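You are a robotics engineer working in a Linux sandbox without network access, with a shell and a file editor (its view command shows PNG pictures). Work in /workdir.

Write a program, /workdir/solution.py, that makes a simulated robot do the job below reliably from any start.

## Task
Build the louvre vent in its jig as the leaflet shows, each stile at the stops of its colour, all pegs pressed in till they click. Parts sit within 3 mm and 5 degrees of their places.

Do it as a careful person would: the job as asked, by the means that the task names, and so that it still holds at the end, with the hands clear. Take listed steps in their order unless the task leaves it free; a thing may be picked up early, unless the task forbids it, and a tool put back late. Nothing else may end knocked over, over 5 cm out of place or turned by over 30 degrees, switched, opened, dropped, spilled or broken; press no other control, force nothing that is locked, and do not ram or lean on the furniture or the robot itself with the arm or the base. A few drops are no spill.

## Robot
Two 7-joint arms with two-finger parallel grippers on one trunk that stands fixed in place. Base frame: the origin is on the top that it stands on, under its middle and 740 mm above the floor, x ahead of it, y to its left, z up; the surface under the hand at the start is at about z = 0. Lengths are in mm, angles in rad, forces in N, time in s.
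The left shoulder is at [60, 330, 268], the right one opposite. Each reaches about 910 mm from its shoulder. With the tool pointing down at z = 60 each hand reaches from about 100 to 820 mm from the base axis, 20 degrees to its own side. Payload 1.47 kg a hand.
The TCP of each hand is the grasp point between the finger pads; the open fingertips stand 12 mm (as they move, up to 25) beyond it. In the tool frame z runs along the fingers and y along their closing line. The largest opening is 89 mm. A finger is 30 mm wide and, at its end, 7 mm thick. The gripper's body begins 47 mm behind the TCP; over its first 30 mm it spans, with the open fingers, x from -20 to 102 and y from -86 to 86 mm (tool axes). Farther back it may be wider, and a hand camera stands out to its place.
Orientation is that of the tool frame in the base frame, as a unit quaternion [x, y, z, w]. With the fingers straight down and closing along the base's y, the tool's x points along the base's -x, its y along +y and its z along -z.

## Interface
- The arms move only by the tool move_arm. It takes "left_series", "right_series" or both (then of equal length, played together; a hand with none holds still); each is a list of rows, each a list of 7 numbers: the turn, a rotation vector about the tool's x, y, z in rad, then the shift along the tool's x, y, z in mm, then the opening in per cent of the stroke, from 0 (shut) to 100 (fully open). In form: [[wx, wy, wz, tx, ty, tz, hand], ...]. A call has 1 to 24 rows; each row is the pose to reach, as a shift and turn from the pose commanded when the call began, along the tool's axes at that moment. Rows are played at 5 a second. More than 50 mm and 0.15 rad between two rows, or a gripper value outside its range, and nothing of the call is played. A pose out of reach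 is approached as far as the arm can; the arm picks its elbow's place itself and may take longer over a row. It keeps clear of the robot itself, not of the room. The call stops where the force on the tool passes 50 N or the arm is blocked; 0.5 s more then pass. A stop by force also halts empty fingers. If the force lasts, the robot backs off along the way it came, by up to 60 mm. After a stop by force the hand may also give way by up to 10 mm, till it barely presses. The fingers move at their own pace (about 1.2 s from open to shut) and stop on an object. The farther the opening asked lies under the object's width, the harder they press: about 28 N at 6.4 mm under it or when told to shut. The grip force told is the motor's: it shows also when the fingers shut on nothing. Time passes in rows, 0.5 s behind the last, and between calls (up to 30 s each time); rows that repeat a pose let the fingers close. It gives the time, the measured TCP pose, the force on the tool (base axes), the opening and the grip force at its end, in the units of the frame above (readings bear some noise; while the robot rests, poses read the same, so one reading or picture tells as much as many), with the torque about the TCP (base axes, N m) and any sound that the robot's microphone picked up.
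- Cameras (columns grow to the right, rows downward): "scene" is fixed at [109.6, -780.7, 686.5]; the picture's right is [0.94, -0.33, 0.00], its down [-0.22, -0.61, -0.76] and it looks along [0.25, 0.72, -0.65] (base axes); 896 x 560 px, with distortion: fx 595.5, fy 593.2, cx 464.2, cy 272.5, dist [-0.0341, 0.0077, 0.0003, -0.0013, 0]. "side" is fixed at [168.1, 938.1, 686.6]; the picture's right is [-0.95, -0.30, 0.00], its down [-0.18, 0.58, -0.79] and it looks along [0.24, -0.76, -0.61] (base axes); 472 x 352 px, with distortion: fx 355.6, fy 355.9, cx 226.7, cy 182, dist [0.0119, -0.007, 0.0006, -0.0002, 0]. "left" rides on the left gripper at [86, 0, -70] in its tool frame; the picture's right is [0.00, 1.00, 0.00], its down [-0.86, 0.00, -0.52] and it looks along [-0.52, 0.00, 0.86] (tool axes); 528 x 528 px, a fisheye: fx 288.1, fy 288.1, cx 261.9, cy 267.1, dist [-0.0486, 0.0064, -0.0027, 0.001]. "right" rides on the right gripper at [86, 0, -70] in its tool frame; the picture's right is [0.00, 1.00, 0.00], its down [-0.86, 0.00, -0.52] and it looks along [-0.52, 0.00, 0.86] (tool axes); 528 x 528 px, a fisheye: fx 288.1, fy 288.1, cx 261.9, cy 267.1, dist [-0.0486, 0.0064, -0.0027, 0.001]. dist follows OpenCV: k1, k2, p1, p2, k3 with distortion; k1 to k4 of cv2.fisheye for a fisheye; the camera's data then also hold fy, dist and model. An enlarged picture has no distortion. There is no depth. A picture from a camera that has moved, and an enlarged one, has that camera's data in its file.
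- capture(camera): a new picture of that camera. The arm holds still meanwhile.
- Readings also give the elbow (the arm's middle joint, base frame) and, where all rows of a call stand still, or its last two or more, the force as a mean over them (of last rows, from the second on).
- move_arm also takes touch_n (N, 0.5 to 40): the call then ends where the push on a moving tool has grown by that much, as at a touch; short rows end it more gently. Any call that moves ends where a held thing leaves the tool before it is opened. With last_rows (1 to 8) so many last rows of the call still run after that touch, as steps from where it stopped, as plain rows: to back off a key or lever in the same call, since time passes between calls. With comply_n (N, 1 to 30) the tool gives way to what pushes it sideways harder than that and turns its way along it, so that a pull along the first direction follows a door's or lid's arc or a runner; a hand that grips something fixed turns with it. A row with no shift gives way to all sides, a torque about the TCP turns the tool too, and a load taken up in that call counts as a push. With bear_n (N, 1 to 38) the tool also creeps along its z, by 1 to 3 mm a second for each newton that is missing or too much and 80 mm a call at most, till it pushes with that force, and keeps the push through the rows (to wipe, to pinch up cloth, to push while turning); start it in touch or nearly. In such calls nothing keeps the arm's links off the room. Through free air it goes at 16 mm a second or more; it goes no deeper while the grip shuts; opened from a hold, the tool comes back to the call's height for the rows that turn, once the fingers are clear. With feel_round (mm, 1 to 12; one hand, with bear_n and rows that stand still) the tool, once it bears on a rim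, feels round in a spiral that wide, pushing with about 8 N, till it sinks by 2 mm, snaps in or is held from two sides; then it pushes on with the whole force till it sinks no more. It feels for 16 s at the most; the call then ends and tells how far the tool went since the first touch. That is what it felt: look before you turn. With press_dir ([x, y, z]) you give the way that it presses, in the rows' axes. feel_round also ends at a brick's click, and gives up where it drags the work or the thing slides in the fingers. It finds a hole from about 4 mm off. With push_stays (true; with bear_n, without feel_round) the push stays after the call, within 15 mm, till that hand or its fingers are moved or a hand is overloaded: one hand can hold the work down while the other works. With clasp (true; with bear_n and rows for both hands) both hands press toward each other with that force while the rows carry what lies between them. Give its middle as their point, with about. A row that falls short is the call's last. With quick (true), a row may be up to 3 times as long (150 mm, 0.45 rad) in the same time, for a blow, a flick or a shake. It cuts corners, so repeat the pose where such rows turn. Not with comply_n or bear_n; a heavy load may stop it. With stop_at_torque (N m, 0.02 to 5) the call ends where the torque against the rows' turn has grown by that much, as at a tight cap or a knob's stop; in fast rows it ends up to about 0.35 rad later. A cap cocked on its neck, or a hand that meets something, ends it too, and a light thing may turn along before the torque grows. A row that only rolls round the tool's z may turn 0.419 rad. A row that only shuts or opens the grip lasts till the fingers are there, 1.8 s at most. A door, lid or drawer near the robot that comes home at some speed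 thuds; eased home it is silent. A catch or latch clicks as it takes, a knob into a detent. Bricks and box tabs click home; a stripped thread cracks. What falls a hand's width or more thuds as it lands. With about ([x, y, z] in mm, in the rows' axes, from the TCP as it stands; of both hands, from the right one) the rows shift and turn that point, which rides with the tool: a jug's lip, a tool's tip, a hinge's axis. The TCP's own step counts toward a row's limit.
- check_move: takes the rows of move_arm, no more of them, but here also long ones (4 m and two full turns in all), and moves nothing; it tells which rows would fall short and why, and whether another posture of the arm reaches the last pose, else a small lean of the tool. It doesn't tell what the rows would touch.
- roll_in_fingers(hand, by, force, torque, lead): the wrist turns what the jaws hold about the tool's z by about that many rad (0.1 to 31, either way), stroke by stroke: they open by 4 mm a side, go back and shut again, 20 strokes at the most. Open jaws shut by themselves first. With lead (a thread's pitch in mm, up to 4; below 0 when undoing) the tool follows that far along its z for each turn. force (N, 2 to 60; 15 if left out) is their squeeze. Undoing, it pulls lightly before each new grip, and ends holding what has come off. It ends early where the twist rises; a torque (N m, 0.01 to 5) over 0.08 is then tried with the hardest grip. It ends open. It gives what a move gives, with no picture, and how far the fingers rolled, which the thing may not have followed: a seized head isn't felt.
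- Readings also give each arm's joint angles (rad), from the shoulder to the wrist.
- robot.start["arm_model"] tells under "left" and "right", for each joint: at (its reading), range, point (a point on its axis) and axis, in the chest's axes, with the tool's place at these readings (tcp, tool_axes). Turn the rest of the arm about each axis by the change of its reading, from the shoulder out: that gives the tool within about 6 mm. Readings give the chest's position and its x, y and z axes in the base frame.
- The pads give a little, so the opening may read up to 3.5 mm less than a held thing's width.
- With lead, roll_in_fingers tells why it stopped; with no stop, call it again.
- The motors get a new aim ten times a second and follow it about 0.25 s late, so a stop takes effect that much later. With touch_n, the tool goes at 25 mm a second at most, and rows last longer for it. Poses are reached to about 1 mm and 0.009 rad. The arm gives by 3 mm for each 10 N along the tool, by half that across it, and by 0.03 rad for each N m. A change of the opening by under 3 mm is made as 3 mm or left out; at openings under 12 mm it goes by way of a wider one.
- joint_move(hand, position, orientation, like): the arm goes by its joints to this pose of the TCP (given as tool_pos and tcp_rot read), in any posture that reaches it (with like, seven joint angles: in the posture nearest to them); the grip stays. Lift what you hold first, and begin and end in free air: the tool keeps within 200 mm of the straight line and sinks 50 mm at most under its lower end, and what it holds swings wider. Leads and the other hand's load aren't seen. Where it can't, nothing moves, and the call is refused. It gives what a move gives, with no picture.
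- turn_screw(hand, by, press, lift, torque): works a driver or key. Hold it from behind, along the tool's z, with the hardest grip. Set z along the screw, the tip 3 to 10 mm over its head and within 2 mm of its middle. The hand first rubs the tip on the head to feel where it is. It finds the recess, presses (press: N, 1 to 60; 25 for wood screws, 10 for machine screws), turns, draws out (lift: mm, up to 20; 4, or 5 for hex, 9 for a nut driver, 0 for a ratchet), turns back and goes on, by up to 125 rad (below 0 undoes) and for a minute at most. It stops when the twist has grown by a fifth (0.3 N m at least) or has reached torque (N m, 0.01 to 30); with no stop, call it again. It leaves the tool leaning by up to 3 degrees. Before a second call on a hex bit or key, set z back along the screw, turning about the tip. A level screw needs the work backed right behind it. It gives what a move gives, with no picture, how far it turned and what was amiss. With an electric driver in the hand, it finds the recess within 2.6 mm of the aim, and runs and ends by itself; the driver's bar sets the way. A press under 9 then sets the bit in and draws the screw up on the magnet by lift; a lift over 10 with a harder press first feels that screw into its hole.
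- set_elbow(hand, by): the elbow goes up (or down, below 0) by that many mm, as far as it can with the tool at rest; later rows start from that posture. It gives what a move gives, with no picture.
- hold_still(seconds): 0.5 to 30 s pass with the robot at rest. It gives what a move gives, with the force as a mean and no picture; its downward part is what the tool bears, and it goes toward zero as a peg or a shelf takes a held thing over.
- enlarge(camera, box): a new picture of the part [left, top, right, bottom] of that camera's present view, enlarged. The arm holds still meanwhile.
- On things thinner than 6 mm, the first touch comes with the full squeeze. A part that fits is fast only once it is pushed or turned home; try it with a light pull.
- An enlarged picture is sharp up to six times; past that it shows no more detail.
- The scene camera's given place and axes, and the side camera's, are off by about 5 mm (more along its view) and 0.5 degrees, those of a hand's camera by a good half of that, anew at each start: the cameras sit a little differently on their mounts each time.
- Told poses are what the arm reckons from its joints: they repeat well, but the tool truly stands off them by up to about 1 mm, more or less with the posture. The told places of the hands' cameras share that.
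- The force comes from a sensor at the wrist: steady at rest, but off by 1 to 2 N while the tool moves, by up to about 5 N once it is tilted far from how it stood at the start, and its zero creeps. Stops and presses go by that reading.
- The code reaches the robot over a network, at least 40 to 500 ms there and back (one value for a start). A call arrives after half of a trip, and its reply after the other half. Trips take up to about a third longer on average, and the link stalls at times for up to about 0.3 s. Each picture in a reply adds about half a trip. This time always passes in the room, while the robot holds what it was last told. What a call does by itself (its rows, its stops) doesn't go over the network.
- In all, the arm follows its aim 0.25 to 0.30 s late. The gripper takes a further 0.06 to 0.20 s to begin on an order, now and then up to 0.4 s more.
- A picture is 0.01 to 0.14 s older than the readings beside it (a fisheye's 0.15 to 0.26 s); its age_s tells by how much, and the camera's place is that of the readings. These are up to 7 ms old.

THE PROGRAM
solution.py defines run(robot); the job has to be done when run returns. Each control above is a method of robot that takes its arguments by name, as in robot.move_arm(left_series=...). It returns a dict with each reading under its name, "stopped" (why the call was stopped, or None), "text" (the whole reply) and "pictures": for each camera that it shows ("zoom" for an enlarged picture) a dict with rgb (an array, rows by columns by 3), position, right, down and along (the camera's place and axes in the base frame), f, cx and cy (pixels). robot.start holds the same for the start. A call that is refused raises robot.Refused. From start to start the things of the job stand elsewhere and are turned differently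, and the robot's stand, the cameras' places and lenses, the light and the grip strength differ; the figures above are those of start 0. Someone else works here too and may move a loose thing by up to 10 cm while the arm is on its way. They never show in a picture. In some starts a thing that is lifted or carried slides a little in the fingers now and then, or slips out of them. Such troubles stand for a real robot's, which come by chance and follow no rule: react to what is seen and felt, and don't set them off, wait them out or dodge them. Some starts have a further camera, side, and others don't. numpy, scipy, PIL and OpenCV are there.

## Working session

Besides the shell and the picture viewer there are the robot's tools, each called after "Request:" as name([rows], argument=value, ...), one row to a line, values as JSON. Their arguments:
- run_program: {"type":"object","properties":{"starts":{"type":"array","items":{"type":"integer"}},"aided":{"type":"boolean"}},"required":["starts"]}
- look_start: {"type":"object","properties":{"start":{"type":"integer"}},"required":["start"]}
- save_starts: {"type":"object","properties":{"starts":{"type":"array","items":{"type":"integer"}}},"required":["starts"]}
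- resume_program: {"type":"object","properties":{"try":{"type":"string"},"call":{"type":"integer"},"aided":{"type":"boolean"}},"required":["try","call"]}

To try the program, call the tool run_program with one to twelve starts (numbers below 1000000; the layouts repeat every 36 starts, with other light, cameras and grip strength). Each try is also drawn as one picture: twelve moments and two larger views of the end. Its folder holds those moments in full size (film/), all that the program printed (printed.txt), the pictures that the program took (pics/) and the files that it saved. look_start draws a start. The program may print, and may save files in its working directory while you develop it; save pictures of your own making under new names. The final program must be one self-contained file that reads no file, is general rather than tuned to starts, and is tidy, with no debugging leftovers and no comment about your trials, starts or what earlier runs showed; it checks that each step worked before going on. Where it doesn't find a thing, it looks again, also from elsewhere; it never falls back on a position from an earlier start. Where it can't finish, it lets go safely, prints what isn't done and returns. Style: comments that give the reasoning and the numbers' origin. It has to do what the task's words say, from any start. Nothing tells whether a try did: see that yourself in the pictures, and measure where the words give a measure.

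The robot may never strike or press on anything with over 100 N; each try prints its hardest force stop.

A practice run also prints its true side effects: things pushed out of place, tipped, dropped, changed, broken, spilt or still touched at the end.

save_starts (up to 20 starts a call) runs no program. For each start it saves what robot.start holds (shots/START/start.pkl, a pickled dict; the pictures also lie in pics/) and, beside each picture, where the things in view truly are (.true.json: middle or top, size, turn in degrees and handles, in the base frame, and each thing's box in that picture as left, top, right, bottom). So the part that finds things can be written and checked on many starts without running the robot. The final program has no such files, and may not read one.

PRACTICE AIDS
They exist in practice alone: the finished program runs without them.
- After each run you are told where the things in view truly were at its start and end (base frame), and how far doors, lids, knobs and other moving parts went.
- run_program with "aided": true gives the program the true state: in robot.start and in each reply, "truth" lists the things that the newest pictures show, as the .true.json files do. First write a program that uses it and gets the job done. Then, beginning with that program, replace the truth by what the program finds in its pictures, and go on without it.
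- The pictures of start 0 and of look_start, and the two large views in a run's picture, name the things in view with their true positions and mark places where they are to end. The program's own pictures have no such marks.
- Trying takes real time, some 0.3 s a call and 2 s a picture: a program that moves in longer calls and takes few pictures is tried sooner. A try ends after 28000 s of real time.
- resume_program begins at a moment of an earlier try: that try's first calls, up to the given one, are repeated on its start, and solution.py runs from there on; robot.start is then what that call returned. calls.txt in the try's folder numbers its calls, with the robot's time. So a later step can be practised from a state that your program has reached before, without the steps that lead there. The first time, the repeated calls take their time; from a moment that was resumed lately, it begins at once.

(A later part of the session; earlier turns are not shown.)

```bash
cd /workdir; head -c 29000 src/g_steps.py
```

```text
# ---------------------------------------------------------------------------------------------
# Grips: the tool's pose in a thing's frame. The fingers always close along the thing's y.
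# ---------------------------------------------------------------------------------------------

Grip = namedtuple("Grip", "tool width opening cost")
SLAT_ASIDE = 50.0       # a slat's end is as pale as lit wood, so it is looked at this far out, over the bench
SHALLOW = 37.5          # a slat held by its width is let go this short, or a finger would meet the next slat


def fingers_at(point, yaw, lean, width):
    """The tool that closes square to yaw, leans toward yaw, and has its fingertips' lowest edge
    level with the point. Both ways round: with the camera behind and in front."""
    ends = shift(*point) @ turn(EZ, yaw) @ shift(z=15 * abs(np.sin(lean))) @ turn(EY, lean)
    return [ends @ flip @ DOWN @ shift(z=-fingertip(width)) for flip in (np.eye(4), HALF_TURN)]


def bar_grips(shape, face, depths=(1,)):
    """Onto one face of a long part and across it: by its middle, or off it and leaning where room
    is short. depths are shares of the depth that the fingertips should have below that face."""
    top = pose(shape.middle, np.array([EX, np.cross(face, EX), face]).T)
    _, width, height = np.ptp(apply(inv(top), shape.body(1e4)), axis=0)
    # That depth, the play round the part when the fingers open, and how far from its middle it can be held.
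    depth, play, furthest = {RED_STILE: (22, 14, 60), BLUE_STILE: (22, 14, 60), RAIL: (13, 14, 45),
                             BEAD: (10.2, 14, 75), SLAT: (20, 8.5, 40)}[shape]
    if face[2] < 0.5:       # so little that the lower finger clears the bench when the part is tipped
        depth, play, furthest = (6.4, 12, 66) if shape is SLAT and face[1] else (9, 14, furthest)
    back = 12 * (width < 10)        # so that the camera looks along a slat's top edge, not at its end face
    grips = []
    for along, lean, spare, share in itertools.product(np.linspace(-furthest, furthest, 5), (0, -0.25, 0.25), (play, 5), depths):
        cost = abs(along) / 30 + abs(lean) * 8 + 3 * (spare < play) + 6 * (1 - share)
        grips += [Grip(top @ tool @ shift(-back), width, width + spare, cost)
                  for tool in fingers_at((along, 0, height / 2 - share * depth), 0, lean, width)]
    return grips


def standing_grips(peg):
    """From above, by the top of a peg that stands in a hole."""
    level = peg.shape.length - 11
    return [Grip(tool, peg.shape.width, peg.shape.width + 10, abs(lean) * 8)
            for yaw, lean in itertools.product(np.arange(6) * np.pi / 6, (0, -0.25, 0.25))
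            for tool in fingers_at((0, 0, level), yaw, lean, peg.shape.width)]


def free_length(grip, gap):
    """How deep a held peg can go into its hole before a finger lands beside it."""
    return apply(grip, finger_corners(gap))[:, 2].min()


def lying_grips(peg):
    """Across a lying peg and leaning toward its top, so that a leaning hand can stand it up.
    The fingertips' edge crosses its axis 10 mm from its top; the rest is free to go in."""
    point, axis = apply(peg.place, (peg.shape.length - 10) * EZ), peg.place[:3, 2]
    yaw, level, width = np.arctan2(axis[1], axis[0]), peg.shape.lowest(peg.place) + 1.5, peg.shape.width
    grips = []
    for lean, spare in itertools.product((0.97, 0.85, 0.72, 0.6), (10, 5)):
        # The fingertips' lowest corner is at level, and the crossing that far up along their edge.
        up = min((point[2] - level) / np.sin(lean), 30)
        middle = flat(*point[:2], level, yaw) @ shift((up - 15) * np.cos(lean))
        tool = inv(peg.place) @ fingers_at(middle[:3, 3], yaw, lean, width)[0]
        short = max(0, PEG_DEPTH[peg.shape] - 9 - free_length(tool, width))     # of the hole's tight part
        grips.append(Grip(tool, width, width + spare, abs(0.85 - lean) * 4 + (spare < 10) + short))
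    return grips


def fitting_grips(thing):
    """The grips with which a part can go into its seat."""
    if isinstance(thing.shape, Peg):
        return standing_grips(thing) if thing.standing else lying_grips(thing)
    face = upward(thing.place)
    return bar_grips(thing.shape, face) if face[2] > 0 or (face[1] and thing.shape is SLAT) else []


def rescue_grips(thing):
    """Grips that only move a lying peg. It may touch a wall; then the very edges of the pads
    have to do: across its thick end, across its shaft alone, or on its two ends."""
    peg, axis, level = thing.shape, thing.place[:3, 2], thing.shape.lowest(thing.place) + 1.2
    heights = np.linspace(0, peg.length, 40)
    sides = np.outer(np.interp(heights, *peg.profile.T), unit(np.cross(thing.place[2, :3], EZ)))
    waist = np.vstack([np.outer(heights, EZ) + a * sides for a in (-1, 1)])     # its outline from above
    holds = [(peg.length - 7 + along, 0, 0, peg.width, abs(along) / 8) for along in (0, -12, 12)]
    holds += [(along, 0, 0, 2 * peg.profile[1, 1], 2) for along in (16, 8, 0, -5)]
    holds += [(peg.length / 2, aside, np.pi / 2, peg.length, 2.5 + abs(aside) / 8) for aside in (0, -9, 9, -13, 13)]
    grips = []
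    for (along, aside, across, width, cost), lean, (askew, spare, extra) in itertools.product(
            holds, (0, -0.3, 0.3, -0.55, 0.55), ((0, 10, 0), (0, 5, 1), (0.45, 11, 5), (-0.45, 11, 5))):
        if askew and across:
            continue        # pads that come askew turn a peg by its sides, but squeeze it out by its ends
        yaw = np.arctan2(axis[1], axis[0]) + across + askew
        point = apply(flat(*apply(thing.place, along * EZ)[:2], level, yaw), aside * EX)
        tools = [inv(thing.place) @ tool for tool in fingers_at(point, yaw, lean, width)]
        x, y, z = apply(inv(tools[0]), waist).T
        between = y[(np.abs(x) < 14) & (z < fingertip(width) - 1)]
        if (len(between) > 7 and np.ptp(between) > width - 1.5
                and distances(apply(inv(tools[0]), peg.skin), hand_boxes(width + spare)).min() > 1):
            grips += [Grip(tool, width, width + spare, cost + extra + abs(lean) * 4) for tool in tools]
    return grips


def face_of(tool):
    """The face of a long part that a grip comes onto."""
    k = 1 + np.abs(tool[1:3, 2]).argmax()
    return -np.eye(3)[k] * np.sign(tool[k, 2])


def pressing_grips(peg):
    """The shut fingertips on a peg's top."""
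    return [Grip(tool @ shift(z=15 * abs(np.tan(lean))), 0, 0, abs(lean) * 16)
            for yaw, lean in itertools.product(np.arange(6) * np.pi / 6, (0, -0.2, 0.2))
            for tool in fingers_at((0, 0, peg.shape.length), yaw, lean, 0)]


def squared(measured, planned):
    """The grip once the pads have shut: they centre a thing and turn it parallel to themselves."""
    closing = planned[:3, 1]
    position = measured[:3, 3] + closing * (closing @ (planned[:3, 3] - measured[:3, 3]))
    return pose(position) @ turn(np.cross(measured[:3, 1], closing)) @ pose(rotation=measured[:3, :3])


def turns_of(shape, seat):
    """All the poses in which a part fills its seat."""
    count = 12 if isinstance(shape, Peg) else 2 if shape.symmetric else 1
    poses = [seat @ turn(EZ, 2 * np.pi * k / count) for k in range(count)]
    return poses + [place @ turn(EY, np.pi) for place in poses if shape is SLAT]


def tipped(shape, place, face):
    """The pose in which to let go of a thing that is held by this face, so that it comes to rest at place.

    If that face has to end at the side, the thing is stood on its far lower edge, just past its
    balance, and topples.
    """
    face = place[:3, :3] @ face
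    if isinstance(shape, Peg) or face[2] > 0.5:
        return place
    corners = apply(place, shape.body(1e4))
    pivot = corners[np.argmin(corners @ (face + EZ))]
    # A rail balances at 0.6 rad, a stile at 0.7, a slat at 1.4.
    return pose(pivot) @ turn(np.cross(face, EZ), 0.8 if shape is SLAT else 0.52) @ pose(-pivot) @ place


class Job(Bench):
    def __init__(self, robot):
        super().__init__(robot)
        self.lost = []              # things that went missing, each with the poses it may be in
        self.seat = np.eye(4)       # where the part of the present step is to go
        self.choice = None          # the arm and the grip that were last planned,
        self.failed = Counter()     # and how often each such choice has failed in the present step
        self.dead_ends = []         # places from which no hand could bring the present part to its seat

    # ----- Taking

    def awkward(self, arm, tool, gap, thing):
        strain = arm.strain(tool)
        room = self.room(tool, gap, thing) if strain < np.inf else 0
        return strain + max(0, 5 - room) if room > 0.5 else np.inf

    def seat_for(self, arm, thing, grip, width, seats):
        """Of the seats, the one that this arm serves best with this grip; None if there is none."""
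        costs = [self.awkward(arm, seat @ grip, width + 6, thing) + k / 100 for k, seat in enumerate(seats)]
        for k in np.argsort(costs)[:3]:
            tool = seats[k] @ grip
            hover = shift(z=15) @ tool @ shift(SLAT_ASIDE * (thing.shape is SLAT), 0, -70)
            if costs[k] < np.inf and arm.reaches([hover, shift(z=-6) @ tool]):
                return seats[k]
        return None

    def plan(self, thing, grips, seats):
        """An arm, a grip with which it can take the thing, and one of the seats that it can
        then bring it to. None if there are none."""
        options = []
        for arm, (k, grip) in itertools.product(self.arms, enumerate(grips)):
            failures = 3 * self.failed[arm, k] + sum(n for (other, _), n in self.failed.items() if other is arm)
            cost = grip.cost + failures + (arm is not self.active)
            bound = cost + arm.strain(thing.place @ grip.tool) + min(arm.strain(seat @ grip.tool) for seat in seats)
            options.append((bound, len(options), cost, arm, k))
        # Room is slow to reckon, so it is added only for options that could still be the best.
        checked = []
        for bound, order, cost, arm, k in sorted(options) + [(np.inf, 0, 0, None, 0)]:
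            while checked and min(checked)[0] <= bound:
                checked.sort()
                self.choice = best_arm, best = checked.pop(0)[2:]
                self.use(best_arm)
                tool = thing.place @ grips[best].tool
                if best_arm.reaches([tool @ shift(z=-70), tool]):
                    seat = self.seat_for(best_arm, thing, grips[best].tool, grips[best].width, seats)
                    if seat is not None:
                        return best_arm, grips[best], seat
            if bound == np.inf:
                return None
            cost += self.awkward(arm, thing.place @ grips[k].tool, grips[k].opening, thing)
            if cost < np.inf:
                cost += min(self.awkward(arm, seat @ grips[k].tool, grips[k].width + 6, thing) for seat in seats)
            if cost < np.inf:
                checked.append((cost, order, arm, k))

    def lose(self, thing, *hints):
        """Forget where a thing is. It will be looked for before the next part is taken."""
        rises = (-14, -4) if isinstance(thing.shape, Peg) else range(0, 41, 8) if thing.shape is SLAT else (0, 8)
        self.things.remove(thing)
        self.lost.append((thing, [*hints, *(self.seat @ shift(z=rise) for rise in rises)]))

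    def approach(self, thing, arm, grip):
        """Go to 70 mm before a thing, and measure it from there."""
        note("take", to_six(grip.tool), grip[1:])
        self.travel(arm, thing.place @ grip.tool @ shift(z=-70), grip.opening)
        if not self.confirm(arm, thing, 1.5 if thing.shape is BUTTON_PEG else 4.0, widely=True):
            self.lose(thing)
            raise Gone(f"the {thing.shape.name} is not where it was seen")

    def grasp(self, thing, arm, grip):
        """Feel the way down round a thing, look again and grip."""
        self.approach(thing, arm, grip)
        name, tool = thing.shape.name, thing.place @ grip.tool
        arm.move(tool @ shift(z=-45), tool, tool, touch_n=6)
        if apart(arm.tool, tool) > 2.5 or not self.confirm(arm, thing, 1.0, least=0.3):
            arm.move(tool @ shift(z=-70))
            self.lose(thing, thing.place)
            raise Trouble(f"the {name} did not come between the fingers")
        arm.set_gap(0)
        if not grip.width - 4.5 < arm.gap < grip.width + 2:
            arm.set_gap(grip.opening)
            arm.move(tool @ shift(z=-70))
            self.lose(thing, thing.place)
            raise Trouble(f"the {name} was not gripped")
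        arm.load, arm.width, arm.taken_from, thing.views = thing, arm.gap, thing.place, []
        arm.grip = squared(inv(thing.place) @ arm.tool, grip.tool)

    def take(self, thing, arm, grip):
        self.grasp(thing, arm, grip)
        in_slot = thing.shape is SLAT and grip.width < 10
        arm.move(pose((50 * thing.place[:3, 2]) if in_slot else 35 * EZ) @ arm.aimed, stride=12)

    def fetch(self, shape, seat):
        """Take a loose part. Returns the arm, and the seat turned as suits that arm."""
        self.seat = seat
        while self.lost:
            self.find_again(*self.lost.pop())
        for height in (300, 220):
            if not self.all(shape, False):
                self.survey([shape], (0, 0), height, 16)
        loose = sorted(self.all(shape, False), key=lambda thing: (not thing.views, apart(thing.place, seat)))
        if not loose:
            raise Stuck(f"no {shape.name} was found")
        for thing in loose:
            if shape is SLAT and thing.place[2, 2] < 0:     # it is the same upside down
                thing.place = thing.place @ turn(EY, np.pi)
            for moved in (False, True):
                shallow = shape is SLAT and upward(thing.place)[1] != 0
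                choice = self.plan(thing, fitting_grips(thing), turns_of(shape, seat @ shift(z=SHALLOW * shallow)))
                if choice:
                    self.take(thing, *choice[:2])
                    return choice[0], choice[2]
                self.dead_ends.append(thing.middle)
                if moved or not self.move_clear(thing):
                    break
        for thing in loose:
            self.drag_clear(thing)
        raise Trouble(f"no hand can bring the {shape.name} to its place")

    # ----- Laying things aside

    def free_places(self, thing, taken, face):
        """Places on the bare bench where the thing can lie, and from which it can go to its seat,
        the best first. A peg stays as it lay; a long part turns by a quarter at most."""
        shape, rest = thing.shape, np.eye(4)
        if isinstance(shape, Peg):
            rest = turn(np.cross(taken[:3, 2], taken[:3, 2] * (1, 1, 0))) @ pose(rotation=taken[:3, :3])
        elif shape is SLAT or face[2] < 0:
            rest = turn(EX, np.pi / 2 * (face[1] or 1))
        rest = shift(*-apply(rest, shape.middle)[:2], -shape.lowest(rest)) @ rest
        grips = fitting_grips(Thing(shape, rest)) or bar_grips(shape, upward(rest))
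        grips = [grip for grip in grips if grip.cost == min(other.cost for other in grips)]
        others = [one for other in self.things if other is not thing for one in other.solids()]
        others += [(pose(end), np.zeros(3)) for end in self.dead_ends]
        spots = np.array(list(itertools.product(range(-160, 121, 40), range(-440, 441, 40), [10])), float)
        clear = np.minimum(distances(spots, others) - min(shape.radius, 60), 50) - np.linalg.norm(spots, axis=1) / 20
        seats, options, places = turns_of(shape, self.seat), [], []
        for arm, grip in itertools.product(self.arms, grips):
            seating = min(self.awkward(arm, seat @ grip.tool, grip.width + 6, thing) for seat in seats)
            for spot, yaw in itertools.product(spots[np.argsort(-clear)[:36]], np.arange(8) * np.pi / 4):
                place = flat(*spot[:2], 0, yaw) @ rest
                cost = min(seating, 10) + arm.strain(place @ grip.tool) + apart(place, thing.place) / 150
                options.append((cost, len(options), place, grip))
        for cost, _, place, grip in sorted(options):
            if cost == np.inf or len(places) == 24:
                break
            if (sum(apart(place, other) < 30 for other in places) < 5
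                    and distances(apply(place, shape.body(10)), others).min() > 20
                    and self.room(place @ grip.tool, grip.opening, thing) > 12):
                places.append(place)
        return places

    def let_go(self, arm):
        thing = arm.load
        thing.place = arm.tool @ inv(arm.grip)
        arm.load = None
        arm.set_gap(arm.width + 7)
        arm.move(arm.aimed @ shift(z=-25), stride=12)

    def lay_down(self, arm, place, hover=35):
        """Set the load down by touch, so that it comes to rest at place."""
        thing, release = arm.load, tipped(arm.load.shape, place, face_of(arm.grip))
        self.travel(arm, shift(z=hover) @ release @ arm.grip)
        arm.move(shift(z=-2) @ release @ arm.grip, stride=5, touch_n=5)
        self.let_go(arm)
        thing.place = place
        if release is not place:
            self.lose(thing)        # where it toppled to has to be seen

    def move_clear(self, thing):
        """Lay a thing somewhere better, if no hand can grip it as its seat needs. False if that fails too."""
        shape = thing.shape
        if isinstance(shape, Peg):
            holds = [] if thing.standing else [(EZ, rescue_grips(thing))]
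        else:
            faces = sorted((EY, -EY, EZ, -EZ), key=lambda face: -thing.place[2, :3] @ face)
            holds = [(face, bar_grips(shape, face, (1, 0.65, 0.4))) for face in faces if thing.place[2, :3] @ face > 0.45]
        for face, grips in holds:
            places = self.free_places(thing, thing.place, face)
            releases = [tipped(shape, place, face) for place in places]
            choice = places and self.plan(thing, grips, releases)
            if choice:
                arm, grip, release = choice
                self.take(thing, arm, grip)
                self.lay_down(arm, next(place for place, other in zip(places, releases) if other is release))
                if thing not in self.things:
                    raise Gone(f"the {shape.name} had to be turned over")
                return True
        return False

    def drag_clear(self, thing):
        """Where no grip fits round a thing, the shut fingertips bear on it and draw it into the open."""
        shape, small = thing.shape, isinstance(thing.shape, Peg)
        axis = thing.place[:3, :3] @ shape.axis
        yaw, body = np.arctan2(axis[1], axis[0]), apply(thing.place, shape.body(8.0))
        others = [one for other in self.things if other is not thing for one in other.solids()]
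        ways, least = [], min(distances(body, others).min(), 2) - 2.5
        for bearing, far in itertools.product(yaw + np.arange(16) * np.pi / 8, (30, 60, 100, 140, 180)):
            way = far * np.array([np.cos(bearing), np.sin(bearing), 0])
            if distances(np.vstack([body + part * way for part in np.linspace(0, 1, far // 8)]), others).min() > least:
                clear = distances((body + way) * (1, 1, 0) + 3 * EZ, others).min()
                ways.append((far / 20 - min(clear, 18), len(ways), way))
        spots = [apply(thing.place, (shape.length - 9) * EZ) + shape.width / 2 * EZ] if small else [
            np.r_[thing.middle[:2], thing.top] + along * axis for along in (0, -35, 35)]
        grips = [Grip(inv(thing.place) @ tool, 0, 0, k + abs(lean) * 8) for k, spot in enumerate(spots)
                 for lean in (0, -0.4, 0.4) for tool in fingers_at(spot, yaw, lean, 0)]
        for _, _, way in sorted(ways)[:6] if abs(axis[2]) < 0.6 else ():
            choice = self.plan(thing, grips, [pose(way) @ thing.place])
            if choice:
                arm, grip, _ = choice
                self.approach(thing, arm, grip)
                tool = thing.place @ grip.tool
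                if not arm.move(shift(z=20) @ tool, shift(z=-5) @ tool, stride=8, touch_n=3):
                    arm.move(arm.aimed, pose(way) @ arm.aimed, stride=np.linalg.norm(way) / 20, bear_n=4)
                    thing.place = pose(way) @ thing.place
                note("drag", way, to_six(inv(tool) @ arm.tool), arm.force)
                arm.move(shift(z=50) @ arm.aimed, stride=12)
                self.lose(thing)
                raise Gone(f"the {shape.name} had to be drawn into the open")

    def unload(self):
        """Get the hands empty after a trouble."""
        for arm in self.both:
            thing = arm.load
            if thing and arm.gap < arm.width - 3:
                thing.place, arm.load = arm.tool @ inv(arm.grip), None
                self.lose(thing, arm.taken_from)
                arm.move(arm.aimed @ shift(z=-40), stride=12)
            elif thing and isinstance(thing.shape, Peg) and arm.taken_from[2, 2] > 0.9:
                self.lay_down(arm, arm.taken_from)      # back into its hole: on the bench it would roll
            elif thing:
                arm.move(shift(z=50) @ arm.aimed)
                places = self.free_places(thing, arm.taken_from, face_of(arm.grip))
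                releases = [tipped(thing.shape, place, face_of(arm.grip)) for place in places]
                release = self.seat_for(arm, thing, arm.grip, arm.width, releases)
                if release is None:
                    raise Stuck(f"there is no room to lay the {thing.shape.name} down")
                self.lay_down(arm, next(place for place, other in zip(places, releases) if other is release), 60)

    # ----- Putting

    def vent(self):
        """The jig and all that is built into it so far, as one shape."""
        vent = Shape("vent")
        for thing in self.things:
            if thing.fixed and thing.shape not in (POST, LEAFLET, RACK):
                vent.add(apply(thing.place, thing.shape.points), thing.shape.tangents @ thing.place[:3, :3].T)
                vent.boxes += thing.solids()
        return vent

    def sight(self, view, others):
        """Where the vent appears in this view. The arm's own errors change with its posture."""
        seen, share = fit([view], self.vent(), np.eye(4), [0.003, 0.003, 0.004, 1.2, 1.2, 1.2], 2.5, others)
        note("sight", share, to_six(seen))
        return seen

    def hold_over(self, arm, hover, holder=None):
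        """Hold the load at hover, and see how it sits in the fingers and where the vent is."""
        thing = arm.load
        self.travel(arm, hover @ arm.grip @ shift(SLAT_ASIDE * (thing.shape is SLAT)))
        thing.place = arm.tool @ inv(arm.grip)
        view = self.look_at(arm, thing)
        # Between the pads a thing can slide, and swivel about their closing line. Of a slat that
        # is seen edge-on, a swivel cannot be told from a slide.
        swivel = 0 if thing.shape is SLAT and arm.width < 20 else 0.06
        spread = in_axes_of(inv(arm.grip), (0.01, swivel, 0.003), (3, 0.7, 2))
        slips = [shift(x, 0, z) for x, z in ((0, 0), (5, 0), (-5, 0), (0, 4), (0, -4), (0, 8), (10, 0), (-10, 0))]
        slips += [turn(EY, angle) for angle in (0.1, -0.1, 0.2, -0.2) if swivel]
        place, share = best_fit([view], thing.shape, [arm.tool @ slip @ inv(arm.grip) for slip in slips], spread, 3.0, enough=0.7)
        note("held", share, to_six(inv(thing.place) @ place))
        if share < (0.4 if isinstance(thing.shape, Peg) else 0.5):
            show(view, [thing], "held")
            raise Trouble(f"the {thing.shape.name} is not in the fingers as it was")
        thing.place, arm.grip = place, inv(place) @ arm.tool
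        seen = self.sight(view, thing.solids(0.5))
        if holder:
            place, share = fit([view], holder.shape, seen @ holder.place, [0.001, 0.001, 0.005, 1, 1, 0.2], 1.5,
                               thing.solids(0.5) + self.solids(holder, thing, seen=seen))
            note("holder", share, to_six(inv(seen @ holder.place) @ place))
            seen = place @ inv(holder.place)
        show(view, [thing, Thing(self.vent(), seen)], "held")
        return seen

    def inspect(self, arm, thing, seat):
        """Measure a part that was let go, against the vent. Returns how far it is off its seat."""
        # The camera is moved off the plane of a slat, to see one of its faces.
        self.travel(arm, shift(z=45 * (thing.shape is SLAT)) @ arm.aimed @ shift(z=-35), FULL_GAP)
        view, shape = arm.look(), thing.shape
        seen = self.sight(view, thing.solids(0.5))
        place, share = fit([view], shape, seen @ seat, [0.02, 0.02, 0.02, 2, 2, 2], 3.0, self.solids(thing, seen=seen))
        show(view, [Thing(shape, place), Thing(self.vent(), seen)], "inspect")
        thing.place = inv(seen) @ place
        off = np.linalg.norm(apply(thing.place, shape.body(1e4)) - apply(seat, shape.body(1e4)), axis=1).max()
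        note("inspect", shape.name, share, to_six(inv(seat) @ thing.place), off)
        return off if share > 0.55 else np.inf

    def lay_in(self, shape, seat, hover, *way):
        """Bring a long part into its seat. hover is the pose in which it is looked at, and way are
        its poses as it goes in, all in the seat's frame."""
        arm, goal = self.fetch(shape, seat)
        thing, spin = arm.load, inv(seat) @ goal
        for _ in range(3):
            into = self.hold_over(arm, seat @ hover @ spin) @ seat
            held = spin @ arm.grip
            arm.move(into @ hover @ held, into @ way[0] @ held)
            arm.move(*[into @ step @ held for step in way], stride=4, touch_n=14)
            note("in", to_six(inv(into) @ arm.tool @ inv(held)), arm.force)
            if (inv(into) @ arm.tool @ inv(held))[2, 3] < 6.5:      # past all chamfers, it drops the rest of the way
                break
            arm.move(into @ shift(z=hover[2, 3]) @ held, stride=8)
        else:
            raise Trouble(f"the {shape.name} does not go into its seat")
        self.let_go(arm)
        if self.inspect(arm, thing, goal) > 3.2:
            self.lose(thing)
            raise Gone(f"the {shape.name} is not fully in its seat")
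        thing.fixed = True

    def put_stile(self, shape, side):
        """The stops' chamfers lead it in."""
        self.lay_in(shape, flat(STILE_X * side, 0, PLATE, -np.pi / 2), shift(z=22), shift(z=14), shift(z=-2.5))

    def put_slat(self, k):
        """A slat has 1 mm of play each way, no more than the arm's own errors.

        So it goes in tipped: one end into its groove's mouth, along to that groove's floor, then
        the other end. A groove's lower wall reaches 9 mm further out than its upper one, and there
        the slat is let down onto that wall. It then slides under the upper wall's sharp lip by its
        own weight. If it were pushed down, friction at one end could wedge it like a drawer.
        """
        stiles = self.all(RED_STILE) + self.all(BLUE_STILE)
        ends = [apply(stile.place, (k * GROOVE_PITCH + GROOVE_MOUTH, 0, 40)) for stile in stiles]
        mouth = pose((ends[0] + ends[1]) / 2) @ turn(EZ, np.arctan2(*(ends[1] - ends[0])[1::-1]))
        seat = mouth @ turn(EX, np.pi / 4) @ shift(z=22 - GROOVE_LENGTH)
        arm, goal = self.fetch(SLAT, seat)
        slat, spin = arm.load, pose(rotation=(inv(seat) @ goal)[:3, :3])

        def follow(steps, **how):
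            """Steps are along the slat, off the groove's middle, out of the seat, and a tip."""
            return arm.move(*[into @ shift(x, y, z) @ turn(EY, tip) @ held for x, y, z, tip in steps], **how)

        entry = [(-1.5, 2.3, 50.5, 0.05), (1.5, 2.3, 50.5, 0.05), (1.5, 2.3, 46.5, 0), (0.3, 2.3, 46.5, 0)]
        for _ in range(3):
            into = self.hold_over(arm, seat @ shift(-1.5, 2.3, 68) @ spin) @ seat
            held = spin @ arm.grip
            follow([(-1.5, 2.3, 68, 0), (-1.5, 2.3, 61, 0.05)])
            # In the mouths it hangs free. An end that stands on a stile pushes back with 5 N and more.
            entered = follow(np.repeat(entry, 2, axis=0), stride=4, touch_n=14) and abs(arm.force @ arm.told[:3, 2]) < 4
            note("in", to_six(inv(into) @ arm.tool @ inv(held)), arm.force, entered)
            if entered and (arm.width < 20 or follow([(0, -2, 46.5, 0)] * 3 + [(0, -2, 41, 0), (0, -0.5, SHALLOW, 0)],
                                                     stride=4, touch_n=20)):
                break
            follow([(0, 2.3, 68, 0)], stride=8)
        else:
            raise Trouble("the slat does not go into its grooves")
        if arm.width < 20:
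            # Opened by twice 2.3 mm, the lower pad lines up with the lower wall, and bears the slat.
            arm.load = None
            arm.set_gap(12.6)
            arm.move(into @ shift(0.3, 2.3, 18) @ held, stride=4, touch_n=6)
            arm.move(into @ shift(0.3, 1, 46) @ held, opening=15, stride=12)
        else:
            self.let_go(arm)
        slat.place = seat
        self.push_h
```

```bash
cd /workdir; tail -c +28900 src/g_steps.py; cat src/h_run.py
```

```text
, stride=12)
        else:
            self.let_go(arm)
        slat.place = seat
        self.push_home(slat)
        slat.place, slat.fixed = seat, True     # the grooves place it better than a picture does

    def push_home(self, slat):
        """Feel for a slat's upper edge with the shut fingertips, and push it home if it hangs."""
        grips = [Grip(tool, 0, 0, 0) for tool in fingers_at((0, 0, 22), 0, 0, 0)]
        choice = self.plan(slat, grips, [slat.place])
        if choice:
            arm, home = choice[0], slat.place @ choice[1].tool
            self.travel(arm, home @ shift(z=-30), 0)
            touched = not arm.move(home @ shift(z=5), stride=5, touch_n=3)
            note("touch", to_six(inv(home) @ arm.tool), arm.force)
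            if touched and (inv(home) @ arm.tool)[2, 3] < -3:
                arm.move(home @ shift(z=5), stride=3, touch_n=10)
                note("push", to_six(inv(home) @ arm.tool), arm.force)
            short = -(inv(home) @ arm.tool)[2, 3]
            arm.move(home @ shift(z=-35), stride=12)
        if not choice or not touched or short > 3 or self.inspect(arm, slat, slat.place) > 5:
            self.lose(slat)
            raise Gone("the slat is not fully in its grooves")

    def put_rail(self, side):
        """Tipped, so that one shoulder drops between the stiles and then guides the other."""
        out = 1.5 * side
        way = [shift(x, y * out, z) @ turn(EY, tip) for x, y, z, tip in (
            (-4, 1, 40, 0.08), (-4, 1, 32, 0.08), (-4, 1, 21, 0.08), (2, 1, 21, 0.08), (2, 1, 16, 0.02),
            (1, 0.5, 10, 0), (0, 0, 4, 0), (0, 0, -2.5, 0))]
        self.lay_in(RAIL, shift(0, RAIL_Y * side, PLATE), *way)

    def put_bead(self, stile):
        self.lay_in(BEAD, stile.place @ shift(z=40), shift(z=10), shift(z=5), shift(z=-1.5))

    def put_peg(self, shape, holder, mouth):
        """Push a peg through its holder and into the tight part of the stile's hole. Let go
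        any higher, it would rattle there and might jump out."""
        arm, turned = self.fetch(shape, holder.place @ mouth @ shift(z=-10))
        peg, clicks = arm.load, arm.clicks
        mouth = inv(holder.place) @ turned @ shift(z=10)

        def sunk():
            return -(inv(hole) @ arm.tool @ inv(arm.grip))[2, 3]

        for _ in range(3):
            hole = self.hold_over(arm, holder.place @ mouth @ shift(z=8), holder) @ holder.place @ mouth
            free = free_length(arm.grip, arm.gap)
            enough = min(PEG_THROUGH[shape] + 2, free - 1.5)
            arm.move(hole @ shift(z=3) @ arm.grip)
            arm.move(hole @ shift(z=-min(free + 1, PEG_DEPTH[shape] - 6)) @ arm.grip, stride=3, touch_n=6)
            note("in", free, to_six(inv(hole) @ arm.tool @ inv(arm.grip)), arm.force)
            for _ in range(2):      # its tip may stand on the holder, and then again on the stile
                if sunk() < enough:
                    arm.move(*[arm.aimed] * 3, bear_n=8, feel_round=3, press_dir=(-arm.aimed[2, :3]).tolist())
                    note("felt", to_six(inv(hole) @ arm.tool @ inv(arm.grip)), arm.force)
            if sunk() >= enough:
                break
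            arm.move(shift(z=8 + sunk()) @ arm.tool, stride=8)
        else:
            raise Trouble(f"the {shape.name} does not go into its hole")
        depth = sunk()
        arm.move(arm.tool)      # takes the push off
        self.let_go(arm)
        peg.place = holder.place @ mouth @ shift(z=-depth)
        peg.fixed, peg.clicked = True, arm.clicks > clicks
        show(self.look_at(arm, peg), [peg], "freed")

    def ease_in(self, peg):
        """Take a peg whose tip stands beside the lower hole, and feel round for that hole."""
        choice = self.plan(peg, standing_grips(peg), [peg.place])
        if choice is None:
            raise Trouble(f"no hand can grip the {peg.shape.name}")
        arm, grip, _ = choice
        self.grasp(peg, arm, grip)
        start, clicks = arm.tool, arm.clicks
        arm.move(*[arm.aimed] * 3, bear_n=12, feel_round=3)
        note("eased", to_six(inv(start) @ arm.tool), arm.force, arm.clicks - clicks)
        self.let_go(arm)
        peg.clicked = arm.clicks > clicks

    def press_peg(self, shape, holder, mouth):
        """Press a peg with the shut fingertips until it clicks."""
        seat = holder.place @ mouth @ shift(z=-PEG_DEPTH[shape])
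        self.seat = holder.place @ mouth @ shift(z=-10)
        if not any(apart(peg.place, seat) < 30 for peg in self.all(shape, True)):
            self.put_peg(shape, holder, mouth)
        peg = min(self.all(shape, True), key=lambda peg: apart(peg.place, seat))
        if self.failed:
            self.ease_in(peg)
        if peg.clicked:
            return
        choice = self.plan(peg, pressing_grips(peg), [seat])
        if choice is None:
            raise Trouble(f"no hand can press the {shape.name}")
        arm, grip, _ = choice
        home = shift(z=seat[2, 3] - peg.place[2, 3]) @ peg.place @ grip.tool
        clicks = arm.clicks
        self.travel(arm, shift(z=26) @ home, 0)
        arm.move(shift(z=-3) @ home, stride=5, touch_n=3)
        note("touch", to_six(inv(home) @ arm.tool), arm.force)
        for force in (22, 38):
            if arm.stopped or force > 22:
                arm.move(*[arm.aimed] * 10, bear_n=force, comply_n=1)
                note("press", to_six(inv(home) @ arm.tool), arm.force, arm.clicks - clicks)
            proud = arm.tool[2, 3] - home[2, 3]
            if arm.clicks > clicks or not -2 < proud < 16:
                break
        arm.move(shift(z=28) @ home)
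        peg.place, peg.clicked = shift(z=max(proud, 0) + seat[2, 3] - peg.place[2, 3]) @ peg.place, arm.clicks > clicks
        if proud < -2 and not peg.clicked:
            self.lose(peg)
            raise Gone(f"the {shape.name} is not in its hole")
        if not peg.clicked:
            raise Trouble(f"the {shape.name} did not click")

    # ----- The job

    def attempt(self, name, step):
        """Try a step until it works. What has failed is shunned in the next try."""
        self.failed.clear()
        self.dead_ends.clear()
        fresh = True
        for _ in range(8):
            try:
                self.unload()
                for arm in self.arms:
                    if arm.wound or not fresh:
                        self.use(arm)
                        self.park(arm)
                        arm.unwind()
                fresh = True
                return step()
            except Gone as trouble:
                print(f"{name}: {trouble}")
            except (Trouble, self.both[0].robot.Refused) as trouble:
                print(f"{name}: {trouble}")
                self.failed[self.choice or (None, 0)] += 1
                fresh = self.failed.total() % 2
        raise Stuck("it failed eight times")

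    def calibrate_arms(self):
        able = [arm for arm in self.both[::-1] if self.calibrate(arm)]
        if not able:
            raise Trouble("no hand gets round the jig to measure it")
        self.arms = able

    def find_parts(self):
        """All of the kit, before any of it is touched: each part is also in the way of the others."""
        self.survey([RED_STILE, BLUE_STILE, RAIL], (0, -300), 380, 6)
        self.survey([SLAT, BLOCK, BEAD], (-40, 330), 360, 6)
        slats = self.all(SLAT)
        if slats:
            middle = np.mean([slat.middle[:2] for slat in slats], 0)
            self.things = [thing for thing in self.things if thing.shape is not RACK]
            self.things.append(Thing(RACK, flat(*middle, 0, yaw_of(slats[0].place)), True))
        self.search_block()
        self.survey([BUTTON_PEG], self.all(BLOCK)[0].middle if self.all(BLOCK) else (0, 300), 300, 5)

    def steps(self):
        """The leaflet's steps in their order, each with its name."""
        yield "find the jig", self.find_jig
        yield "calibrate the cameras", self.calibrate_arms
        yield "find the leaflet", self.find_leaflet
        yield "find the parts", self.find_parts
        yield "red stile", lambda: self.put_stile(RED_STILE, -1)
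        yield "blue stile", lambda: self.put_stile(BLUE_STILE, 1)
        for k in range(-2, 3):
            yield f"slat {k + 3}", functools.partial(self.put_slat, k)
        for side in (-1, 1):
            yield "rail", functools.partial(self.put_rail, side)
        for step, rail, x in itertools.product((self.put_peg, self.press_peg), self.all(RAIL), (-STILE_X, STILE_X)):
            yield "corner peg", functools.partial(step, CORNER_PEG, rail, shift(x, 0, 40))
        for stile in self.all(RED_STILE) + self.all(BLUE_STILE):
            yield "cover bead", functools.partial(self.put_bead, stile)
        for step, bead, x in itertools.product((self.put_peg, self.press_peg), self.all(BEAD), (-BUTTON_Y, BUTTON_Y)):
            yield "button peg", functools.partial(step, BUTTON_PEG, bead, shift(x, 0, 12))

    def finish(self):
        """Leave nothing in the fingers, and take the hands out of the way."""
        failures = (Trouble, Stuck, self.both[0].robot.Refused)
        with contextlib.suppress(*failures):
            self.unload()
        for arm in self.both:
            with contextlib.suppress(*failures):
                if arm.load:        # no free place was found for it: it is set down where it is
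                    arm.move(shift(z=-arm.tool[2, 3]) @ arm.aimed, stride=5, touch_n=4)
                    self.let_go(arm)
            arm.load = None
            with contextlib.suppress(*failures):
                self.park(arm)


def run(robot):
    job = Job(robot)
    try:
        for name, step in job.steps():
            job.attempt(name, step)
        print("The vent is built.")
    except Stuck as trouble:
        print(f"Not done: '{name}' and all steps after it, because {trouble}.")
    finally:
        job.finish()
```

```bash
cd /workdir; sed -n 278,345p src/f_bench.py; cat src/a_head.py; cat src/e_arm.py
```

```text
        def misses(twelve):
            mount, origin = from_six(twelve[:6]), arm.origin @ from_six(twelve[6:])
            errors = [to_six(inv(origin) @ camera @ mount @ jig) / ([0.002] * 3 + [0.4] * 3)
                      for camera, jig in zip(cameras, jigs)]
            return np.concatenate([*errors, twelve[:6] / ([0.006] * 3 + [4] * 3)])

        twelve = np.zeros(12)
        for loss in ("soft_l1", "cauchy"):      # the second all but ignores a view that was misread
            twelve = optimize.least_squares(misses, twelve, x_scale=([0.01] * 3 + [1] * 3) * 2, loss=loss, f_scale=2).x
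        arm.mount, arm.origin = from_six(twelve[:6]), arm.origin @ from_six(twelve[6:])
        note("calib", arm.side, len(jigs), twelve[:3] * 1000, twelve[3:6], twelve[6:9] * 1000, twelve[9:], np.abs(misses(np.r_[twelve[:6], np.zeros(6)]))[:-6].reshape(-1, 6).max(1))
        return True

    # ----- The loose parts

    def guesses_for(self, view, thing):
        """Poses near a resting thing's own to start fits from, since a fit may catch a wrong edge."""
        shape = thing.shape
        if not isinstance(shape, Peg):
            return [thing.place @ shift(x, y) for x, y in ((0, 0), (0, 3.5), (0, -3.5), (6, 0), (-6, 0), (0, 7), (0, -7))]
        if thing.standing or thing.views:
            return [thing.place @ shift(x, y) for x, y in itertools.product((0, 2.5, -2.5), repeat=2)]
        # A lying peg rolls, and its shadow is as dark as itself: it is searched for anew.
        plan, middle = Plan(view, thing.middle, 1.1 * shape.length, thing.middle[2], 0.6), shift(z=shape.length / 2)
        finds = []
        for rest in RESTS[shape]:
            places = itertools.islice(plan.search(shape, rest.pose, 0.07), 4)
            finds += [place @ middle for place in places if apart(place @ middle, thing.place @ middle) < 15][:1]
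        if shape is CORNER_PEG:     # its two ends look much alike
            finds += [place @ turn(EX, np.pi) for place in finds]
        return [place @ shift(y=aside) @ turn(EX, swing) @ inv(middle)
                for aside in (0, 1.3, -1.3, 2.6, -2.6) for swing in (0, 0.08, -0.08) for place in finds] or [thing.place]

    def measure(self, view, thing, reach, widely=False, but=None):
        """Fit a resting thing anew. Returns its pose and the share of its edges that were found."""
        spin = min(0.1, reach / thing.shape.radius)
        in_hole = isinstance(thing.shape, Peg) and thing.standing
        tilt, rise = (0.1, 6) if thing.views else (0.05, 2) if in_hole else (0.01, 1)
        spread = in_axes_of(thing.place, (tilt, tilt, spin), (reach, reach, rise))
        if thing.shape is SLAT and thing.standing and not thing.views:
            spread[[0, 1, 5]] = 0.06, 0, 1.5        # its slot in the rack lets it lean, but holds it level
        guesses = self.guesses_for(view, thing) if widely else [thing.place]
        views = [view] + [other for other in thing.views if other is not view]
        return best_fit(views, thing.shape, guesses, spread, reach, self.solids(thing, but))

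    def overlaps(self, shape, place, depth=1.5):
        """The things that this one would be sunk into, with its skin or with its very core."""
        skin, core = apply(place, shape.skin), np.array([middle[:3, 3] for middle, _ in shape.solids(place)])
        return [thing for thing in self.things if (thing.shape, shape) != (RACK, SLAT)
                and ((distances(skin, thing.solids()) < -depth).mean() > 0.03 or distances(core, thing.solids()).min() < -1)]

    def look_at(self, arm, thing):
        if isinstance(thing.shape, Peg):
            return arm.look(apply(thing.place, thing.shape.body(1e4) * 1.3))
        return arm.look()

    def search(self, arm, view, shape, centre, radius):
        """Add to the known things what the view shows of this shape."""
        small = isinstance(shape, Peg)
        for rest in RESTS[shape]:
            plan, known = Plan(view, centre, radius, rest.top, 1.25 if small else 2.0), self.solids()
            guesses = (Thing(shape, guess) for guess in plan.search(shape, rest.pose, 0.13 if small else 0.04))
            guesses = (thing for thing in itertools.islice(guesses, 60)
                       if not hidden(np.array([[*thing.middle[:2], rest.top]]), view.eye, known)[0])
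            finds = []
            for thing in itertools.islice(guesses, KIT[shape] + 4):
                thing.place, share = self.measure(view, thing, 2.0 if small else 5.0)
"""Builds the louvre vent in its jig."""
import contextlib
import functools
import itertools
from collections import Counter, namedtuple

import cv2
import numpy as np
from scipy import ndimage, optimize
from scipy.spatial.transform import Rotation

# ---------------------------------------------------------------------------------------------
# Poses: 4 x 4 matrices in mm, in the base frame unless said otherwise
# ---------------------------------------------------------------------------------------------

EX, EY, EZ = np.eye(3)


def pose(position=(0, 0, 0), rotation=np.eye(3)):
    matrix = np.eye(4)
    matrix[:3, :3] = rotation
    matrix[:3, 3] = position
    return matrix


def shift(x=0.0, y=0.0, z=0.0):
    return pose((x, y, z))


def turn(axis, angle=1.0):
    return pose(rotation=cv2.Rodrigues(np.asarray(axis, float) * angle)[0])


def flat(x, y, z, yaw):
    return shift(x, y, z) @ turn(EZ, yaw)


def inv(matrix):
    return np.linalg.inv(matrix)


def apply(matrix, points):
    return np.asarray(points, float) @ matrix[:3, :3].T + matrix[:3, 3]


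def rotvec(matrix):
    return Rotation.from_matrix(matrix[:3, :3]).as_rotvec()


def from_six(six):
    """The pose of a rotation vector and a shift, in the order of a row of move_arm."""
    return shift(*six[3:]) @ turn(six[:3])


def to_six(matrix):
    return np.r_[rotvec(matrix), matrix[:3, 3]]


def yaw_of(matrix):
    return np.arctan2(matrix[1, 0], matrix[0, 0])


def wrap(angle):
    return (angle + np.pi) % (2 * np.pi) - np.pi


def unit(vector):
    return vector / np.maximum(np.linalg.norm(vector, axis=-1, keepdims=True), 1e-9)


def apart(a, b):
    return np.linalg.norm(a[:3, 3] - b[:3, 3])


def angle_apart(a, b):
    return np.linalg.norm(rotvec(inv(a) @ b))


DOWN = turn(EY, np.pi)          # the tool with its fingers down and its camera toward -x
HALF_TURN = turn(EZ, np.pi)


class Trouble(Exception):
    """A step did not work."""


class Stuck(Exception):
    """There is nothing left to try."""


class Gone(Trouble):
    """A thing was moved, or it fell. That is no fault of the arm or the grip that was chosen."""


# ---------------------------------------------------------------------------------------------
# One arm. It takes and gives poses in the jig's frame, once it has been told where that is.
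# ---------------------------------------------------------------------------------------------

class Arm:
    WRIST = 220.0       # the wrist lies about this far behind the TCP
    GIVE = np.array([0.15, 0.15, 0.3])      # mm for each newton, along the tool's axes

    def __init__(self, robot, side):
        self.robot, self.side = robot, side
        self.origin, self.mount = np.eye(4), np.eye(4)
        self.clicks = 0
        self.read(robot.start)
        self.aim, self.trust, self.opening = self.told, 1, self.gap
        chest = pose(robot.start["chest position"], np.array(robot.start["chest axes"]).T)
        model = robot.start["arm_model"][side]
        self.told_shoulder = apply(chest, model["point"][1])
        self.told_neighbour = apply(chest, robot.start["arm_model"]["left" if side == "right" else "right"]["point"][1])
        self.sense = float(np.sign(model["axis"][0][2]))        # one arm is the other's mirror image
        picture = robot.start["pictures"][side]
        self.tint = bench_tint(picture["rgb"])
        self.first_view = self.view_of(picture)
        self.camera = inv(self.told) @ self.first_view.told
        self.load = self.grip = None        # the thing in the fingers, and the tool's pose in it
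        self.width = 0.0                    # what the opening read when it was gripped
        self.taken_from = None

    def read(self, reply):
        def reading(name):
            return np.array(reply[f"{self.side}_{name}"], float)

        self.told = pose(reading("tool_pos"), Rotation.from_quat(reading("tcp_rot")).as_matrix())
        self.force, self.gap, self.elbow = reading("force"), float(reading("finger_gap")), reading("elbow")
        self.joints = reading("joint angles")
        self.stopped, self.fell_short = reply["stopped"], "out of reach" in reply["text"]
        self.clicks += any(sound in str(reply.get("heard")) for sound in ("snap", "click"))

    @property
    def tool(self):
        return inv(self.origin) @ self.told

    @property
    def aimed(self):
        return inv(self.origin) @ self.aim

    @property
    def shoulder(self):
        return apply(inv(self.origin), self.told_shoulder)

    def posture(self, tool):
        """The tool's lean, its yaw, the last joint's twist, and the wrist as seen from the shoulder.

        The last joint ends where the camera points back at the shoulder, so the yaw is counted
        on from the opposite side: a way between two such yaws never passes that end.
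        """
        fingers = tool[:3, 2]
        lean = unit(np.cross(-EZ, fingers)) * np.arccos(np.clip(-fingers[2], -1, 1))
        wrist = tool[:3, 3] - self.WRIST * fingers - self.shoulder
        outward = np.arctan2(wrist[1], wrist[0]) - np.pi
        twist = wrap(yaw_of(turn(-lean) @ tool @ DOWN) - outward)
        return lean, outward + twist, twist, wrist

    def strain(self, tool):
        """How awkward a pose is: 0 in the middle of the arm's ranges, infinite well outside."""
        _, _, twist, wrist = self.posture(tool)
        out, far = np.hypot(*wrist[:2]), np.linalg.norm(wrist)
        spot = apply(self.origin, wrist + self.shoulder)[:2]
        near = min(np.linalg.norm(spot - self.told_neighbour[:2]), np.linalg.norm(spot) + 70)
        # check_move finds an upright tool in reach from about 190 to 710 mm off the shoulder. It
        # keeps the wrist some 200 mm from the other shoulder, and 130 from the pole between them.
        if out < 172 or far > 745 or abs(twist) > 2.9 or near < 200:
            return np.inf
        return (max(0, 250 - out) / 30 + max(0, 210 - out) / 10 + max(0, far - 520) / 50
                + max(0, abs(twist) - 2) * 3 + abs(twist) / 10 + max(0, 290 - near) / 20)

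    def blend(self, start, end, part):
        """The pose that part of the way (0 to 1) from start to end."""
        (lean0, yaw0), (lean1, yaw1) = self.posture(start)[:2], self.posture(end)[:2]
        return (pose(start[:3, 3] + part * (end[:3, 3] - start[:3, 3])) @ turn(lean0 + part * (lean1 - lean0))
                @ turn(EZ, yaw0 + part * (yaw1 - yaw0)) @ DOWN)

    def between(self, poses, stride, swing):
        """Poses from the first to the last, by way of the others, at most stride mm and swing rad apart."""
        path = []
        for start, end in zip(poses, poses[1:]):
            (lean0, yaw0), (lean1, yaw1) = self.posture(start)[:2], self.posture(end)[:2]
            angle = np.hypot(np.linalg.norm(lean1 - lean0) * 1.3, yaw1 - yaw0)
            count = int(np.ceil(max(apart(start, end) / stride, angle / swing, 1)))
            path += [self.blend(start, end, (k + 1) / count) for k in range(count)]
        return path

    def rows(self, path):
        rows, last = [], np.zeros(3)
        for tool in path:
            spin, way = np.split(to_six(inv(self.aimed) @ tool), 2)
            # Past half a turn a rotation vector flips, and the arm would read that as turning back.
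            last = min(spin, spin - 2 * np.pi * unit(spin), key=lambda vector: np.linalg.norm(vector - last))
            rows.append([*last.tolist(), *way.tolist(), min(100.0, self.opening / FULL_GAP * 100)])
        return {self.side + "_series": rows}

    def detour(self, start, end):
        """Half way between two poses, but 380 mm from the shoulder: clear of the arm's own foot."""
        hub = self.blend(start, end, 0.5)
        out = hub[:2, 3] - self.shoulder[:2]
        return shift(*(380 * unit(out) - out)) @ hub

    def can_follow(self, poses):
        path = self.between([self.aimed, *poses], 2000, 1.2)
        try:
            return "fall short" not in self.robot.check_move(**self.rows(path))["text"]
        except self.robot.Refused:
            return False

    def reaches(self, poses):
        """Whether the arm gets to the first pose, straight or round about, and on through the others."""
        return self.can_follow(poses) or self.can_follow([self.detour(self.aimed, poses[0]), *poses])

    def move(self, *poses, opening=None, stride=40.0, **how):
        """Go through the poses. False if a touch, a force or the end of its reach stopped the arm."""
        self.opening = self.opening if opening is None else float(opening)
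        path = self.between([self.aimed, *poses], stride, 0.12)
        for first in range(0, len(path), 24):
            part = path[first:first + 24]
            self.read(self.robot.move_arm(**self.rows(part), **how))
            # Rows count from the last aim, which is not told. It is known as long as moves run
            # to their end; after a stop it is guessed from the pose and the force. Each pose
            # reached in free air then refines it: their mean evens out the joints' coarse steps.
            self.aim = self.origin @ part[-1]
            if self.stopped or "bear_n" in how:
                self.aim, self.trust = self.told @ shift(*(-self.GIVE * (self.force @ self.told[:3, :3]))), 0
            elif self.fell_short or (apart(self.aim, self.told) > 4 and np.linalg.norm(self.force) < 6):
                self.fell_short |= apart(self.aim, self.told) > 8
                self.aim, self.trust = self.told, 0
            elif np.linalg.norm(self.force) < 3 and not how:
                self.trust = min(self.trust + 1, 6)
                self.aim = self.aim @ from_six(to_six(inv(self.aim) @ self.told) / self.trust)
            if self.load and self.gap < self.width - 3:
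                raise Gone(f"the {self.load.shape.name} slipped out of the fingers")
            if self.stopped or self.fell_short:
                return False
        return True

    def set_gap(self, opening):
        self.move(self.aimed, opening=opening)

    def raise_elbow(self):
        """Turns of the tool drag the elbow aside and down, until joints come to their ends."""
        wrist = apply(self.told, (0, 0, -self.WRIST)) - self.told_shoulder
        elbow = self.elbow - self.told_shoulder
        if abs(unit(np.cross(EZ, wrist)) @ unit(elbow - unit(wrist) * (unit(wrist) @ elbow))) > 0.35:
            self.read(self.robot.set_elbow(hand=self.side, by=250))

    def sweep(self, *poses, opening=None):
        """A long move. A swinging arm leaves its elbow behind, where it may meet the room, so
        the elbow is raised each time the wrist has gone about half a radian round the shoulder."""
        path, part = self.between([self.aimed, *poses], 40, 0.12), []
        for tool in path:
            part.append(tool)
            start, end = self.posture(self.aimed)[3][:2], self.posture(tool)[3][:2]
            if tool is path[-1] or np.linalg.norm(end - start) > 0.45 * np.linalg.norm(start):
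                if not self.move(*part, opening=opening):
                    return
                self.raise_elbow()
                part = []

    @property
    def wound(self):
        """The upper arm has rolled over. The joints then work near their ends."""
        return abs(self.joints[2]) > 2

    def unwind(self):
        """Bring the joints to the middle of their ranges, with the tool where it is, high up."""
        _, _, twist, wrist = self.posture(self.tool)
        like = [self.sense * float(np.arctan2(wrist[1], wrist[0])), 0, 0, 2.0, 0, 1.5, self.sense * float(twist)]
        self.read(self.robot.joint_move(hand=self.side, position=self.told[:3, 3].tolist(), like=like,
                                        orientation=Rotation.from_matrix(self.told[:3, :3]).as_quat().tolist()))
        self.aim, self.trust = self.told, 0

    def view_of(self, picture):
        fingers = [(self.tool @ middle, half + 1.0) for middle, half in hand_boxes(self.gap)[:8]]
        return View(picture, inv(self.origin), self.mount, fingers, self.tint)

    def look(self, points=None):
        """A new picture; an enlarged one of the points, if some are given."""
        if points is None:
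            return self.view_of(self.robot.capture(camera=self.side)["pictures"][self.side])
        pixels = self.first_view.project(apply(inv(self.tool @ self.camera), points))
        width = self.first_view.rgb.shape[1]
        half = np.clip(np.ptp(pixels, axis=0).max() / 2 + 15, width / 12, width / 3)
        middle = np.clip((pixels.min(0) + pixels.max(0)) / 2, half + 1, width - half - 1)
        frame = np.round(np.r_[middle - half, middle + half]).astype(int).tolist()
        return self.view_of(self.robot.enlarge(camera=self.side, box=frame)["pictures"]["zoom"])
```

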